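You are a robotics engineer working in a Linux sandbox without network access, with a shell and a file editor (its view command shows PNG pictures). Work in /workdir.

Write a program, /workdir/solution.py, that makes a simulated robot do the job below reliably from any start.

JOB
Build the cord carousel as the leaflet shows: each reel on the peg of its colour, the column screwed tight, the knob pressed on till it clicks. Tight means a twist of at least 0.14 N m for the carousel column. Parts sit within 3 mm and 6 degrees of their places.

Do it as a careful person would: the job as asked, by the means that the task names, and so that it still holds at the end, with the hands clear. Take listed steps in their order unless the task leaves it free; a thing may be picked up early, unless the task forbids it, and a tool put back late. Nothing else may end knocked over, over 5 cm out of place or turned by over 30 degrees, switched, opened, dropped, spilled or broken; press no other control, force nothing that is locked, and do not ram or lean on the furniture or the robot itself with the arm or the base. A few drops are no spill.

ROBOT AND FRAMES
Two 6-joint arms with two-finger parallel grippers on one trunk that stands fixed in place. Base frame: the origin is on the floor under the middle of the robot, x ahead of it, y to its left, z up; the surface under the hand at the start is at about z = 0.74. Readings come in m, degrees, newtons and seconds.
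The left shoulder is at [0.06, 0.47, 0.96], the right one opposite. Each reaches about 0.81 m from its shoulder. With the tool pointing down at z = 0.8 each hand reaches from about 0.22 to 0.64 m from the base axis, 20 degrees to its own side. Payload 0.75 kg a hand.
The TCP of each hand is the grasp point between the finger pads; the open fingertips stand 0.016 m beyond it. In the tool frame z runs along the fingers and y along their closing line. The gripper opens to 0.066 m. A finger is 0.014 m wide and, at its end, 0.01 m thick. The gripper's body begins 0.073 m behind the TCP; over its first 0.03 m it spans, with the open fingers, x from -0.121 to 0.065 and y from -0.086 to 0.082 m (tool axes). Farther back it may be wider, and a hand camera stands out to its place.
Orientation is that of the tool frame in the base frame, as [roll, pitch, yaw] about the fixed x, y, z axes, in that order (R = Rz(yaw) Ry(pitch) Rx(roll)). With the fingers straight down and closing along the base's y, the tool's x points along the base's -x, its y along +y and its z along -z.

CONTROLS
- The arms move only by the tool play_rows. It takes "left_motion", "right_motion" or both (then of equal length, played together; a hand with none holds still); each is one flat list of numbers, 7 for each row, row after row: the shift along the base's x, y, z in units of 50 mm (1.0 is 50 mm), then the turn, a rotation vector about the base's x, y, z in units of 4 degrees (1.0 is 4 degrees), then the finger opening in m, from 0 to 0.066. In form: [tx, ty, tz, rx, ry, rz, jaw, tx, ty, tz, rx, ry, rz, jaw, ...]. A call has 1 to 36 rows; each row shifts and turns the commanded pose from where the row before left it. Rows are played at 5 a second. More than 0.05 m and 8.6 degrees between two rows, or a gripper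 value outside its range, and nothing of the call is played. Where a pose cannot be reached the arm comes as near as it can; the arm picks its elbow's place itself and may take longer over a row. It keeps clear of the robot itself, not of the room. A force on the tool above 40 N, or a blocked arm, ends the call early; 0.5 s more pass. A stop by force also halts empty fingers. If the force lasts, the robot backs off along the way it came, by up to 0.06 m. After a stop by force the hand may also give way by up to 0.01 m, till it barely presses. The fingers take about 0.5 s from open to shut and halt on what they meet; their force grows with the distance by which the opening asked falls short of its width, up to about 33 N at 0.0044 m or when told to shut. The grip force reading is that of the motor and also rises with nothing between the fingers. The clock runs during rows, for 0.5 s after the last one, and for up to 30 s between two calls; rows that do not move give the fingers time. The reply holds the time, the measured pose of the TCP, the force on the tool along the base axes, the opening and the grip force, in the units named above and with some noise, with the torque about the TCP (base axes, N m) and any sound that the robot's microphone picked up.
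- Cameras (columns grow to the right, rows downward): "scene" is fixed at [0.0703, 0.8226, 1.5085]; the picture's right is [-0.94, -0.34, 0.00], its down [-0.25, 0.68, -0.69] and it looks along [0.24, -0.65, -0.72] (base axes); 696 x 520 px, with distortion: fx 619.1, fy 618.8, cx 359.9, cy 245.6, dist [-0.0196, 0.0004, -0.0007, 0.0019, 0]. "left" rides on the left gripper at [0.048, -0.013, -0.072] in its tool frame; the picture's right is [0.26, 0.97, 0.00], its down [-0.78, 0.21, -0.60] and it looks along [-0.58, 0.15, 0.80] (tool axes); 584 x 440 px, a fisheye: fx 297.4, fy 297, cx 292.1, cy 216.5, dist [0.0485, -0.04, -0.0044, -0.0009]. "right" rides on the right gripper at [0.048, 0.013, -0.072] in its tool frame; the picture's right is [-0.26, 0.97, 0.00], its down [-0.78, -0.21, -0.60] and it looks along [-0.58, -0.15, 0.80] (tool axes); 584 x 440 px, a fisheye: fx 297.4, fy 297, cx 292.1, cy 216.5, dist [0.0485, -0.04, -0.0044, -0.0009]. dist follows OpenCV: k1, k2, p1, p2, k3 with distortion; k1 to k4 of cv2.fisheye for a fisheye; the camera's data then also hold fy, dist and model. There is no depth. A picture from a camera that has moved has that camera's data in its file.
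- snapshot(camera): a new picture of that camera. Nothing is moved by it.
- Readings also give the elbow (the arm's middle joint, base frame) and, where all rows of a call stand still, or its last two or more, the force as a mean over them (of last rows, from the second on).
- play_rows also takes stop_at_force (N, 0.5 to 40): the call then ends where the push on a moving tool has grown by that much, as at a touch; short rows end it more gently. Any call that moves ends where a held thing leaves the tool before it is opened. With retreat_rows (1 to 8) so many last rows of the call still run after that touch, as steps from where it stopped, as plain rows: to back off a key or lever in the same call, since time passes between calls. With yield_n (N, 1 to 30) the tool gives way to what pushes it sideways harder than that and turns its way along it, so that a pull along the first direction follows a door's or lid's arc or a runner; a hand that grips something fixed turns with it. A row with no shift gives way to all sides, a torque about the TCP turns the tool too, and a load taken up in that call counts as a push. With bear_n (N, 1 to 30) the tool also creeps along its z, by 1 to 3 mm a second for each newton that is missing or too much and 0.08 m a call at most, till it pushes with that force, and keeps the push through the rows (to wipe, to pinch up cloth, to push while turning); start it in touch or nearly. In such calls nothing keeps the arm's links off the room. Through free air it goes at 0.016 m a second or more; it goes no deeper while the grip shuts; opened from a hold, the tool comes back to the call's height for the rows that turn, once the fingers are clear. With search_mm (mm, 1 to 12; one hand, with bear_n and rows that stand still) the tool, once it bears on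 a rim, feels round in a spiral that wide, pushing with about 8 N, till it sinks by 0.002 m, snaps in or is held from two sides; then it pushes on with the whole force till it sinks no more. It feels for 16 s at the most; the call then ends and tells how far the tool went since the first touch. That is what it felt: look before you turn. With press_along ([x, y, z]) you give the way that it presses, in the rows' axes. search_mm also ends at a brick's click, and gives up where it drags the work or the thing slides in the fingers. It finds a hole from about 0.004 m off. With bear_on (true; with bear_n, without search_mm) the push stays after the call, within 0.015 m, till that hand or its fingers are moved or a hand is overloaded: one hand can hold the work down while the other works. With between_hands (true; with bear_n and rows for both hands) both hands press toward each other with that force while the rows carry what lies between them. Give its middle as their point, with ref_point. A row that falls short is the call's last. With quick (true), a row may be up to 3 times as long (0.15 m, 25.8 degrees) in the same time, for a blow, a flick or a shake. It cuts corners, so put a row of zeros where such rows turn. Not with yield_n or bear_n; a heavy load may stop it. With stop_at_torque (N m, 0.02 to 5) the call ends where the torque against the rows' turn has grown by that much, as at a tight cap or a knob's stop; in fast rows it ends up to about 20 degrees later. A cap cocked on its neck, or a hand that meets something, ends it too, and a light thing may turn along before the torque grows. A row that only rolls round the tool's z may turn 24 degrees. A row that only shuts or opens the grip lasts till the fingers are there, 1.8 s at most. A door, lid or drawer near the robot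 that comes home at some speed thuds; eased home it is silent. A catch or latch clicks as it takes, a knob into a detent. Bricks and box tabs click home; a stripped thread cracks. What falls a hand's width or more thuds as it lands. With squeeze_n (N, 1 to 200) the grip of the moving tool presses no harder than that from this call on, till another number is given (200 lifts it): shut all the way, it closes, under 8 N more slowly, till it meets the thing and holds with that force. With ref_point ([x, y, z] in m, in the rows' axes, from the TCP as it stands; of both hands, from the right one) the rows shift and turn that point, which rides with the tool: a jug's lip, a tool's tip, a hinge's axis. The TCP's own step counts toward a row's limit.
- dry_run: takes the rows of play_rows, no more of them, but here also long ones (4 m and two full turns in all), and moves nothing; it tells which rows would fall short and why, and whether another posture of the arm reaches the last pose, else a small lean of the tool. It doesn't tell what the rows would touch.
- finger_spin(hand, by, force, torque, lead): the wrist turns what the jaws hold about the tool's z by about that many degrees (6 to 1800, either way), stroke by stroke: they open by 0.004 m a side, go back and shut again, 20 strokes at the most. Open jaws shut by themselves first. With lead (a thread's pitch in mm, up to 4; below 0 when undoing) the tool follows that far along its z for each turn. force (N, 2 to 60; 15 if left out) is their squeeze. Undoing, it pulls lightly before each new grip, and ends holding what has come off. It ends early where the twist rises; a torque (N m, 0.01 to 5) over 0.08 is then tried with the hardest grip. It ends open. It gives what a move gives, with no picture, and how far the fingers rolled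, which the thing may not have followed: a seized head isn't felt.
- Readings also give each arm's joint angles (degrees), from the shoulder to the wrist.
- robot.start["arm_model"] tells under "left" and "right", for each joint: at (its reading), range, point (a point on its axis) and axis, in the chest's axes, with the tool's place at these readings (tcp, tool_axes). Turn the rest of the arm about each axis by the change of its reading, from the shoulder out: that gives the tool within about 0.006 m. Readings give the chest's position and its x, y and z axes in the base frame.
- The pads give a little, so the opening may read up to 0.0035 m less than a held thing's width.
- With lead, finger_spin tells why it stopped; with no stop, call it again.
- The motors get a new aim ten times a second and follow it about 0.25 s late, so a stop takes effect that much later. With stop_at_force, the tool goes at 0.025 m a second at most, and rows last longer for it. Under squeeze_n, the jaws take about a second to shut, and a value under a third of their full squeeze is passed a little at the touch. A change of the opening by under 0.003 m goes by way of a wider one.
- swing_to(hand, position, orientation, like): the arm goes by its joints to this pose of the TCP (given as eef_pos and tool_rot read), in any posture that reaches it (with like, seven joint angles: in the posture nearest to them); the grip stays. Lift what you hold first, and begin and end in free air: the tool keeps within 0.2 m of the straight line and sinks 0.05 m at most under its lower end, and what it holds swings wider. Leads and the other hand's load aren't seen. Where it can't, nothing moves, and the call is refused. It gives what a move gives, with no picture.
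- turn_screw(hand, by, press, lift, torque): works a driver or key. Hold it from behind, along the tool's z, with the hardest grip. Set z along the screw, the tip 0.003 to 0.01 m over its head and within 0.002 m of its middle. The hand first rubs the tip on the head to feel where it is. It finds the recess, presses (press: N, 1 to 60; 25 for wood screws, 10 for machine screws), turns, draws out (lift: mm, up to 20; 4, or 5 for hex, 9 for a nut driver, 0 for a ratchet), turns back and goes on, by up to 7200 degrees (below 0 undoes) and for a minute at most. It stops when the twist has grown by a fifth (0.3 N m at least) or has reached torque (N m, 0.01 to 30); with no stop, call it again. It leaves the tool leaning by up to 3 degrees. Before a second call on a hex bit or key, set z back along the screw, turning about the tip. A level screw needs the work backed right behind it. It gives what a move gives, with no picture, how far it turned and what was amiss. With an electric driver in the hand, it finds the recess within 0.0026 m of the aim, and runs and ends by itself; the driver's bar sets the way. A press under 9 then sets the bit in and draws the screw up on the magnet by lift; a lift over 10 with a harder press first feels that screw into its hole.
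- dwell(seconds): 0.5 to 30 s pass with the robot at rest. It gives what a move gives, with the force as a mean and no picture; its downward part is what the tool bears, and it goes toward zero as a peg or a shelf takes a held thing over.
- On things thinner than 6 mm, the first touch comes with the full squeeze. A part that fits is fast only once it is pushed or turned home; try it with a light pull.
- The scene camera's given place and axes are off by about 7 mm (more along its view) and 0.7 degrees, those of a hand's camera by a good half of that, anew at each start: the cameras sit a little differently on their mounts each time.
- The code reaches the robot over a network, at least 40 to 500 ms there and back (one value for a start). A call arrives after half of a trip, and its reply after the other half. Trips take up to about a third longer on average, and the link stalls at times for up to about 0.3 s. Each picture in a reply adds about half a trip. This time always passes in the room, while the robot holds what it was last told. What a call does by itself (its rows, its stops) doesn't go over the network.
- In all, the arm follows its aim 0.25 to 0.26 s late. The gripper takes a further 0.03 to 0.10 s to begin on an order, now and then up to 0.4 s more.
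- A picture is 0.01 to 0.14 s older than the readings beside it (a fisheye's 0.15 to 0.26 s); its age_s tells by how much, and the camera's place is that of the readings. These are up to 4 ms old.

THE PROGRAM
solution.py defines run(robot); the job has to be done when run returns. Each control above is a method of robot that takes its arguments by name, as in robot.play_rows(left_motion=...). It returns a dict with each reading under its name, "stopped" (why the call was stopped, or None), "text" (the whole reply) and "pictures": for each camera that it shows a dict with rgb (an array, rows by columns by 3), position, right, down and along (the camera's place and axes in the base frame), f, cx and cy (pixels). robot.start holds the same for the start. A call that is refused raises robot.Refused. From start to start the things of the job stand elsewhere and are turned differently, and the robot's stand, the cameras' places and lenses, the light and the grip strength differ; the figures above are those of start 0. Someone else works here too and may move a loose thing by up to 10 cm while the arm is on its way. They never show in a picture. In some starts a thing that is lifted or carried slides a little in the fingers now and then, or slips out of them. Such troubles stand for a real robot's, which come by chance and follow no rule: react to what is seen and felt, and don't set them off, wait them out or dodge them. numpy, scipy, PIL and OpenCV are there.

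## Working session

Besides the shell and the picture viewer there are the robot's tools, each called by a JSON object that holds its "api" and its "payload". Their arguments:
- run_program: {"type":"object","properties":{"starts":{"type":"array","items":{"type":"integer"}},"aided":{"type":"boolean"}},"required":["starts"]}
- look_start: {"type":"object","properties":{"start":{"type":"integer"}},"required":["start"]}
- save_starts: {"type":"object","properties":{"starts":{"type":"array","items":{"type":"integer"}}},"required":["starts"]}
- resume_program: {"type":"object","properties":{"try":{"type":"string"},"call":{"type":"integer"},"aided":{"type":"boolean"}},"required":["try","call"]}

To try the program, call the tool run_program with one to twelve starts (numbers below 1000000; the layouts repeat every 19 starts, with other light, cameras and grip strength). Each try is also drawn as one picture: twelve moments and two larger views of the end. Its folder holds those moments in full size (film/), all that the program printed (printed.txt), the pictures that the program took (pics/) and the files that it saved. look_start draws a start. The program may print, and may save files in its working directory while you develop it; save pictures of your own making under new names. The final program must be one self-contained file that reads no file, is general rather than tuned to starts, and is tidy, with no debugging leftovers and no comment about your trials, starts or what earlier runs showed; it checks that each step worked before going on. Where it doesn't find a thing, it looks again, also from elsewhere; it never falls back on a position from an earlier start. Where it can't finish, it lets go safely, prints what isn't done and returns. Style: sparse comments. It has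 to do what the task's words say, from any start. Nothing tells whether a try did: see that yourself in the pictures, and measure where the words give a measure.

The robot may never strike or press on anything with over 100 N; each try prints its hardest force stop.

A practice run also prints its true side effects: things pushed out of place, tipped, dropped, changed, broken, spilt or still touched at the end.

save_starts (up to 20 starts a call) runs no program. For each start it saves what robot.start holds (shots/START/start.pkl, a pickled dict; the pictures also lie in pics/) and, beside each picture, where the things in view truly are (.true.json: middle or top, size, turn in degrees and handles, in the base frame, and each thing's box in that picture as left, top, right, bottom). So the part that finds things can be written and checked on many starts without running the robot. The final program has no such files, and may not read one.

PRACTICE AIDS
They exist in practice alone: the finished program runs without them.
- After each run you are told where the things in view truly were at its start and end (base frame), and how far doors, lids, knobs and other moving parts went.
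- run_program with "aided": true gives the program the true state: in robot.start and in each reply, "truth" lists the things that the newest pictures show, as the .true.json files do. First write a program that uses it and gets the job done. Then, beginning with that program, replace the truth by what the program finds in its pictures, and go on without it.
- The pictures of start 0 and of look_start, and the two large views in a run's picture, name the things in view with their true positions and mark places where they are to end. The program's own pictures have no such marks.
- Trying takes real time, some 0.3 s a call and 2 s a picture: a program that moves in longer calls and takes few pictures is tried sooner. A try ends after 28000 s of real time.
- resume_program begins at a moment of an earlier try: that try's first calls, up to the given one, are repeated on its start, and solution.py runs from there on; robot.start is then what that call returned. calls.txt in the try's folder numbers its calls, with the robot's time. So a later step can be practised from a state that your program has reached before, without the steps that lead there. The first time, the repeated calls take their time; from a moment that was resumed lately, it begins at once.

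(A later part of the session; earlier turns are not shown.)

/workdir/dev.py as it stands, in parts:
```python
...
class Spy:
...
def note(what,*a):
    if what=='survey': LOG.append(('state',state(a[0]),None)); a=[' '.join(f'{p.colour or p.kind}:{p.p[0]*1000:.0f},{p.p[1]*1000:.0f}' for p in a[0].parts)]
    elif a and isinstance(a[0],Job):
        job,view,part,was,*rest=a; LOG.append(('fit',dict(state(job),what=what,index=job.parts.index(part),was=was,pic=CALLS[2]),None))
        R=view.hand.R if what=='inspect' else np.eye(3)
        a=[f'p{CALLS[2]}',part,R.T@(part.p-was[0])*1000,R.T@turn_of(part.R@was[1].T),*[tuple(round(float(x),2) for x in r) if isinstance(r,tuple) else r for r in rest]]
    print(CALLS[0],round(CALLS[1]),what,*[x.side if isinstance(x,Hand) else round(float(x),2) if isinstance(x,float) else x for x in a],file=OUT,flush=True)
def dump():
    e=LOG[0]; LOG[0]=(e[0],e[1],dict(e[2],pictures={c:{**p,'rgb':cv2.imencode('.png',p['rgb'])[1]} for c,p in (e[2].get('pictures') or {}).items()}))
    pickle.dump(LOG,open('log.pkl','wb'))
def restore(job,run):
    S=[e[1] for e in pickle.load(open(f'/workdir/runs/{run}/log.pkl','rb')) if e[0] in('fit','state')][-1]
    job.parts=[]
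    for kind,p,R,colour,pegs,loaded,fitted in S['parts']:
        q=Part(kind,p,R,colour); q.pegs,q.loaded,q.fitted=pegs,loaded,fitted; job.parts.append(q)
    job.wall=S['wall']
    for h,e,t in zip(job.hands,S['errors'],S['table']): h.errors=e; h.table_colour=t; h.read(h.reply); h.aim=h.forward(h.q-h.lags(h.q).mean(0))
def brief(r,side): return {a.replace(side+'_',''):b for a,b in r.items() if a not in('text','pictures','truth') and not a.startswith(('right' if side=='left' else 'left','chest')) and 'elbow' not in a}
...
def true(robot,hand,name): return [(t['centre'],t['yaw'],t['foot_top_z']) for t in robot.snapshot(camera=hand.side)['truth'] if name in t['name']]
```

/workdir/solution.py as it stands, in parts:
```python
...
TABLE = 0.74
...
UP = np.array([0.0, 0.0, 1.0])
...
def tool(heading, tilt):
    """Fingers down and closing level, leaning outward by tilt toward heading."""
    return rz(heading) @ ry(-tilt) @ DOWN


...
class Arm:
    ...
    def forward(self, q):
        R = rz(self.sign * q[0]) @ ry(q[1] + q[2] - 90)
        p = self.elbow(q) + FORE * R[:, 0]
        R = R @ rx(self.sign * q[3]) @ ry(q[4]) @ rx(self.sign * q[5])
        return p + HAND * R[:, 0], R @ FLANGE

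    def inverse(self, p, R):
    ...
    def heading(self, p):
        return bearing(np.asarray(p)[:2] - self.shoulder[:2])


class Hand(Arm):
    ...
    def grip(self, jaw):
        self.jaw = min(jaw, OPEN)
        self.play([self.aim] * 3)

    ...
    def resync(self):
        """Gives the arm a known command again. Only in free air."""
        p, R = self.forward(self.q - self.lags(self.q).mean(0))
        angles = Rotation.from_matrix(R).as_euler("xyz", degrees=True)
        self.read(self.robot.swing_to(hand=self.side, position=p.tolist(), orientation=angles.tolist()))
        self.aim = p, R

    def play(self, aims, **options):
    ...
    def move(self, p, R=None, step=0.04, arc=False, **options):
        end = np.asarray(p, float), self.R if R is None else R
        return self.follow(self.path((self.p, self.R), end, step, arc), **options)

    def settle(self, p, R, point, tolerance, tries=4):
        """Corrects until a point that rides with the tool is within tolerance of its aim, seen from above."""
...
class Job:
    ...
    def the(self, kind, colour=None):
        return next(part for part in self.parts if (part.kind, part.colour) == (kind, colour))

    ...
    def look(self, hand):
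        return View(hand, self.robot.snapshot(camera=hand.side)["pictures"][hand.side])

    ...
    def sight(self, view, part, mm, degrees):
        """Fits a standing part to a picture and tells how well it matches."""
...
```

```bash
cd /workdir; cat $(ls -d runs/* | tail -1)/notes.txt
```

```text
0 0 start [47.7 29.  84.2  0.4 64.3  1.4] [383.4 119.3 876.1]
2 406 resync [47.5 29.1 84.3  0.5 63.8  1.1] [384.7 119.2 875. ]
8 419 sight p1 column [-2.4  0.7  0. ] [0. 0. 0.] (0.52, 158.0)
9 419 ready [ 47.5  29.   83.6   0.6  65.2 141.2] [384.2 119.6 879.7] [([0.386, 0.118, 0.849], -110.0, [0.802, 0.896])]
10 422 shut 10.9 (0.01, 0.08, [-5.8, 4.3, 2.8])
11 425 roll 71.71 [382.4 119.1 879.4] (0.03, 0.65, [-5.9, 3.8, 4.2])
12 428 roll 1.6 [382.5 119.8 879. ] (0.11, 0.55, [-6.2, 5.0, 2.5])
13 430 roll -68.32 [383.4 120.  878.9] (0.06, 0.62, [-3.7, 4.2, 4.7])
14 435 roll -138.63 [383.5 119.5 878.7] (0.02, 0.31, [-5.5, 6.5, 1.4])
16 435 true [([0.386, 0.118, 0.848], -28.0, [0.801, 0.895])] [([0.386, 0.118, 0.775], -91.0, [0.74, 0.809])]
19 448 shut 11.0 (-0.01, 0.4, [-0.7, -1.6, 2.9])
20 450 roll 71.64 [380.8 118.4 877.7] (0.05, 0.58, [-8.2, 7.2, 0.1])
21 454 roll 1.71 [381.4 121.  877.6] (0.08, 0.66, [-7.9, 7.0, 3.0])
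22 458 roll -67.6 [383.9 121.3 877.2] (0.07, 1.34, [-9.3, 9.8, -0.5])
23 460 roll -137.88 [384.9 119.2 877.1] (-0.02, 1.06, [-7.2, 5.9, 0.3])
25 460 true [([0.386, 0.118, 0.847], 51.0, [0.8, 0.894])] [([0.386, 0.118, 0.775], -91.0, [0.74, 0.809])]
28 474 shut 11.1 (0.01, 0.81, [-2.8, 0.4, -0.5])
29 476 roll 72.32 [381.6 118.6 876.1] (0.03, 1.27, [-6.1, 4.7, 0.9])
30 480 roll 2.22 [381.9 120.3 875.7] (0.06, 1.16, [-2.5, 2.5, 1.6])
31 483 roll -67.19 [383.1 120.4 875.8] (0.14, 1.75, [-7.6, 7.2, 0.0])
32 485 roll -137.55 [383.8 118.9 875.6] (0.0, 1.39, [0.7, -1.5, 1.5])
34 485 true [([0.385, 0.118, 0.846], 135.0, [0.799, 0.893])] [([0.385, 0.118, 0.775], -91.0, [0.74, 0.809])]
37 498 shut 10.9 (-0.01, 1.01, [-0.9, 0.5, 0.5])
38 501 roll 72.18 [381.2 118.1 874.8] (0.01, 1.12, [-0.8, -1.0, 2.6])
39 505 roll 2.47 [381.6 120.3 874.8] (0.1, 1.42, [-3.4, 2.9, 0.6])
40 508 roll -67.1 [383.2 120.8 874.3] (0.08, 1.84, [-6.6, 6.9, -0.3])
41 511 roll -137.14 [384.4 118.9 874.4] (0.01, 1.81, [0.5, -0.4, 0.4])
43 511 true [([0.385, 0.118, 0.845], -150.0, [0.798, 0.892])] [([0.385, 0.118, 0.775], -91.0, [0.74, 0.809])]
46 524 shut 11.1 (-0.01, 1.19, [2.7, -4.2, -0.1])
47 527 roll 72.61 [381.1 118.3 873.5] (0.03, 1.55, [1.5, -2.6, 0.1])
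48 531 roll 2.59 [381.3 120.2 873.4] (0.08, 1.54, [-3.6, 2.7, -0.3])
49 534 roll -66.82 [383.1 120.5 873.2] (0.09, 2.12, [-8.0, 7.9, -2.2])
50 536 roll -136.75 [383.9 118.6 873.2] (0.02, 2.2, [0.1, -1.0, 0.5])
52 536 true [([0.385, 0.118, 0.844], -67.0, [0.797, 0.891])] [([0.385, 0.118, 0.775], -91.0, [0.74, 0.809])]
64 560 fine (0.04, 1.95) (0.09, 2.43) (0.1, 2.77) (0.1, 2.42) (0.2, 2.64) (0.09, 1.98) (0.14, 2.47) [([0.385, 0.117, 0.844], -96.0, [0.797, 0.891])] [([0.385, 0.117, 0.775], -91.0, [0.74, 0.809])]
73 571 fine (0.06, 1.94) (0.1, 2.24) (0.08, 2.07) (0.11, 1.96) (0.16, 2.2) (0.17, 1.78) (0.2, 2.29) [([0.385, 0.117, 0.844], -96.0, [0.797, 0.891])] [([0.385, 0.117, 0.775], -91.0, [0.74, 0.809])]
82 582 fine (0.12, 1.86) (0.16, 2.53) (0.14, 2.16) (0.18, 2.58) (0.15, 2.59) (0.09, 2.1) (0.13, 2.73) [([0.385, 0.117, 0.844], -97.0, [0.797, 0.891])] [([0.385, 0.117, 0.775], -91.0, [0.74, 0.809])]
91 593 fine (0.12, 2.37) (0.15, 2.99) (0.11, 2.77) (0.14, 3.01) (0.14, 2.87) (0.16, 3.16) (0.15, 3.47) [([0.385, 0.117, 0.844], -97.0, [0.797, 0.891])] [([0.385, 0.117, 0.775], -91.0, [0.74, 0.809])]
103 616 fine (0.11, 2.77) (0.08, 2.67) (0.17, 2.59) (0.07, 2.28) (0.18, 2.71) (0.12, 2.33) (0.18, 2.63) [([0.384, 0.116, 0.844], -96.0, [0.797, 0.891])] [([0.384, 0.116, 0.775], -90.0, [0.74, 0.809])]
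112 627 fine (0.06, 2.19) (0.1, 2.27) (0.13, 2.26) (0.11, 2.26) (0.19, 2.57) (0.07, 2.1) (0.23, 2.69) [([0.384, 0.117, 0.844], -96.0, [0.797, 0.891])] [([0.384, 0.116, 0.775], -90.0, [0.74, 0.809])]
121 638 fine (0.14, 2.04) (0.23, 2.6) (0.14, 2.46) (0.15, 2.59) (0.18, 2.72) (0.15, 2.84) (0.15, 2.81) [([0.384, 0.116, 0.844], -96.0, [0.797, 0.891])] [([0.384, 0.116, 0.775], -90.0, [0.74, 0.809])]
130 649 fine (0.08, 2.77) (0.14, 3.06) (0.07, 2.74) (0.14, 3.49) (0.16, 3.42) (0.17, 3.58) (0.16, 3.68) [([0.384, 0.116, 0.844], -96.0, [0.797, 0.891])] [([0.384, 0.116, 0.775], -90.0, [0.74, 0.809])]
142 672 fine (0.12, 2.93) (0.11, 3.0) (0.18, 3.29) (0.14, 2.81) (0.15, 3.08) (0.06, 2.17) (0.15, 2.73) [([0.384, 0.116, 0.844], -96.0, [0.797, 0.891])] [([0.384, 0.116, 0.775], -90.0, [0.74, 0.809])]
151 684 fine (0.13, 2.82) (0.11, 2.67) (0.11, 2.97) (0.14, 2.73) (0.17, 2.77) (0.12, 2.42) (0.2, 3.06) [([0.384, 0.116, 0.844], -96.0, [0.797, 0.891])] [([0.384, 0.116, 0.775], -90.0, [0.74, 0.809])]
160 695 fine (0.15, 2.57) (0.19, 3.08) (0.14, 2.67) (0.19, 3.11) (0.1, 2.56) (0.07, 2.77) (0.12, 3.1) [([0.384, 0.116, 0.844], -96.0, [0.797, 0.891])] [([0.384, 0.116, 0.775], -90.0, [0.74, 0.809])]
169 706 fine (0.12, 3.17) (0.13, 3.15) (0.1, 3.19) (0.15, 3.19) (0.12, 3.44) (0.15, 3.67) (0.15, 3.65) [([0.384, 0.116, 0.844], -96.0, [0.797, 0.891])] [([0.384, 0.116, 0.775], -90.0, [0.74, 0.809])]
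```

```bash
cd /workdir && tail -2 runs/010_start0/calls.txt && cat > x3.py <<'EOF'
def run(robot):
    robot=Spy(robot); job=Job(robot)
    try:
        restore(job,'010_start0'); hand=job.hands[0]; job.active=hand; col=job.the('column'); foot=job.the('foot')
        hand.grip(.05); hand.resync(); note('resync',hand.q,hand.p*1000)
        col.p[2]=TABLE+.057; h0=hand.heading(col.p)
        def roll(a,b,step,**o):
            n=int(abs(b-a)/step+.999); c=hand.inverse(*hand.aim)
            return hand.play([hand.forward(c+[0,0,0,0,0,-hand.sign*(b-a)*(k+1)/n]) for k in range(n)],**o)
        tq=lambda:(hand.reply['left_ft_torque'][2],round(float(hand.q[5]-hand.inverse(*hand.aim)[5]),2))
        hand.move(col.p+.07*UP,tool(h0+60,0),rest=2); job.sight(job.look(hand),col,2,0)
        p,R=col.p+.05*UP,tool(h0+60,0); hand.move(p,R,rest=2); hand.settle(p,R,np.zeros(3),.0005)
        job.sight(job.look(hand),col,1,0); note('ready',hand.q,hand.p*1000,true(robot,hand,'column'))
        o=[]
        for j in range(6): roll(0,-1,5); o.append(tq())
        note('free',*o)
        hand.grip(0); note('shut',hand.opening*1000,tq()); o=[]
        for d,n in ((1,16),(4,12)):
          for j in range(n):
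            roll(0,-d,5); o.append(tq())
            if j%4==3: note('fine',d,*o,true(robot,hand,'column'),true(robot,hand,'foot')); o=[]
        r=robot.dwell(seconds=1); note(brief(r,'left'))
        hand.grip(.05); note(tq())
    except Exception: print(traceback.format_exc()[-600:])
    finally: dump()
EOF
cat src/*.py dev.py x3.py > solution.py
```

```text
367 709.1 s play_rows
368 717.1 s play_rows
```

{"api": "resume_program", "payload": {"try": "010_start0", "call": 368, "aided": true}}

```text
start 0: the program ran to its end; ended at 783 s after 58 calls; force stops 0; side effects: none; picture: runs/011_start0/film.png
truly, at the start (base frame, m): carousel foot middle [0.386, 0.118, 0.775], turned -91.0 degrees; thrust ring middle [0.475, 0.237, 0.745], turned -86.0 degrees; large turntable middle [0.496, 0.386, 0.757], turned -86.0 degrees; satin cord reel middle [0.257, -0.069, 0.763], turned -79.0 degrees; satin cord reel middle [0.278, 0.247, 0.763], turned -69.0 degrees; satin cord reel middle [0.241, 0.457, 0.763], turned 102.0 degrees; satin cord reel middle [0.314, -0.225, 0.763], turned -141.0 degrees; satin cord reel middle [0.345, 0.37, 0.763], turned 70.0 degrees; small turntable middle [0.486, -0.126, 0.757], turned -5.0 degrees; satin cord reel middle [0.26, 0.082, 0.763], turned -88.0 degrees; satin cord reel middle [0.41, 0.541, 0.763], turned 147.0 degrees; satin cord reel middle [0.261, 0.161, 0.763], turned 89.0 degrees; satin cord reel middle [0.261, 0.327, 0.763], turned 13.0 degrees; satin cord reel middle [0.341, -0.077, 0.763], turned 74.0 degrees; carousel column middle [0.553, 0.215, 0.787], turned -92.0 degrees; carousel knob middle [0.594, 0.096, 0.761], turned -56.0 degrees
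truly, at the end (base frame, m): carousel foot middle [0.384, 0.116, 0.775], turned -90.0 degrees; large turntable middle [0.385, 0.116, 0.789], turned -123.0 degrees; satin cord reel middle [0.332, 0.151, 0.803], turned -58.0 degrees; satin cord reel middle [0.336, 0.077, 0.803], turned -77.0 degrees; satin cord reel middle [0.407, 0.058, 0.803], turned 55.0 degrees; satin cord reel middle [0.448, 0.12, 0.803], turned -93.0 degrees; satin cord reel middle [0.401, 0.177, 0.803], turned 62.0 degrees; small turntable middle [0.486, -0.126, 0.757], turned -5.0 degrees; satin cord reel middle [0.26, 0.082, 0.763], turned -88.0 degrees; satin cord reel middle [0.41, 0.541, 0.763], turned 147.0 degrees; satin cord reel middle [0.261, 0.161, 0.763], turned 89.0 degrees; satin cord reel middle [0.261, 0.327, 0.763], turned 13.0 degrees; satin cord reel middle [0.341, -0.077, 0.763], turned 74.0 degrees; carousel column middle [0.384, 0.116, 0.844], turned -111.0 degrees; carousel knob middle [0.594, 0.096, 0.761], turned -56.0 degrees; carousel leaflet middle [0.757, 0.099, 0.873], turned -90.0 degrees
```

```bash
cd /workdir; cat $(ls -d runs/* | tail -1)/notes.txt
```

```text
2 719 resync [ 47.3  29.9  83.2   0.4  64.8 143.2] [387.1 119.4 873.7]
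4 723 sight p1 column [-0.8 -1.9  0. ] [0. 0. 0.] (0.48, 190.0)
6 726 sight p2 column [ 0.  -0.1  0. ] [0. 0. 0.] (0.44, 212.0)
7 726 ready [47.8 31.5 86.   0.5 60.  61.3] [382.1 117.9 847.4] [([0.384, 0.116, 0.844], -96.0, [0.797, 0.891])]
13 734 free (-0.05, 0.21) (-0.01, 0.22) (-0.04, -0.19) (0.03, 0.11) (-0.03, 0.16) (0.05, 0.63)
14 736 shut 34.4 (0.03, 0.52)
20 740 fine 1 (0.16, 1.11) (0.24, 1.59) (0.27, 1.61) (0.25, 1.74) [([0.384, 0.116, 0.844], -99.0, [0.797, 0.891])] [([0.384, 0.116, 0.775], -90.0, [0.74, 0.809])]
26 747 fine 1 (0.3, 1.76) (0.28, 1.84) (0.3, 1.51) (0.29, 1.89) [([0.384, 0.116, 0.844], -102.0, [0.797, 0.891])] [([0.384, 0.116, 0.775], -90.0, [0.74, 0.809])]
32 753 fine 1 (0.3, 1.67) (0.34, 2.22) (0.35, 2.18) (0.28, 2.17) [([0.384, 0.116, 0.844], -106.0, [0.797, 0.891])] [([0.384, 0.116, 0.775], -90.0, [0.74, 0.809])]
38 759 fine 1 (0.33, 2.14) (0.31, 1.88) (0.36, 1.8) (0.33, 1.61) [([0.384, 0.116, 0.844], -110.0, [0.797, 0.891])] [([0.384, 0.116, 0.775], -90.0, [0.74, 0.809])]
44 765 fine 4 (0.52, 3.4) (0.7, 4.26) (0.59, 3.4) (0.37, 2.48) [([0.384, 0.116, 0.844], -111.0, [0.797, 0.891])] [([0.384, 0.116, 0.775], -90.0, [0.74, 0.809])]
50 771 fine 4 (0.3, 2.06) (0.42, 2.86) (0.57, 3.65) (0.58, 3.93) [([0.384, 0.116, 0.844], -111.0, [0.797, 0.891])] [([0.384, 0.116, 0.775], -90.0, [0.74, 0.809])]
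56 778 fine 4 (0.52, 3.14) (0.4, 2.67) (0.31, 1.98) (0.49, 3.28) [([0.384, 0.116, 0.844], -111.0, [0.797, 0.891])] [([0.384, 0.116, 0.775], -90.0, [0.74, 0.809])]
57 781 {'stopped': None, 't': 781.0, 'eef_pos': [0.381, 0.112, 0.843], 'tool_rot': [-179.7, 2.2, 127.3], 'wrist_force': [-3.2, 2.9, 2.6], 'mean force': [-3.13, 2.95, 2.94], 'ft_torque': [-0.11, -0.18, 0.47], 'opening': 0.0344, 'grasp_force': 32.4, 'joint angles': [47.9, 31.8, 0.0, 86.2, 0.6, 59.9, -5.1]}
58 783 (0.07, 0.05)
```

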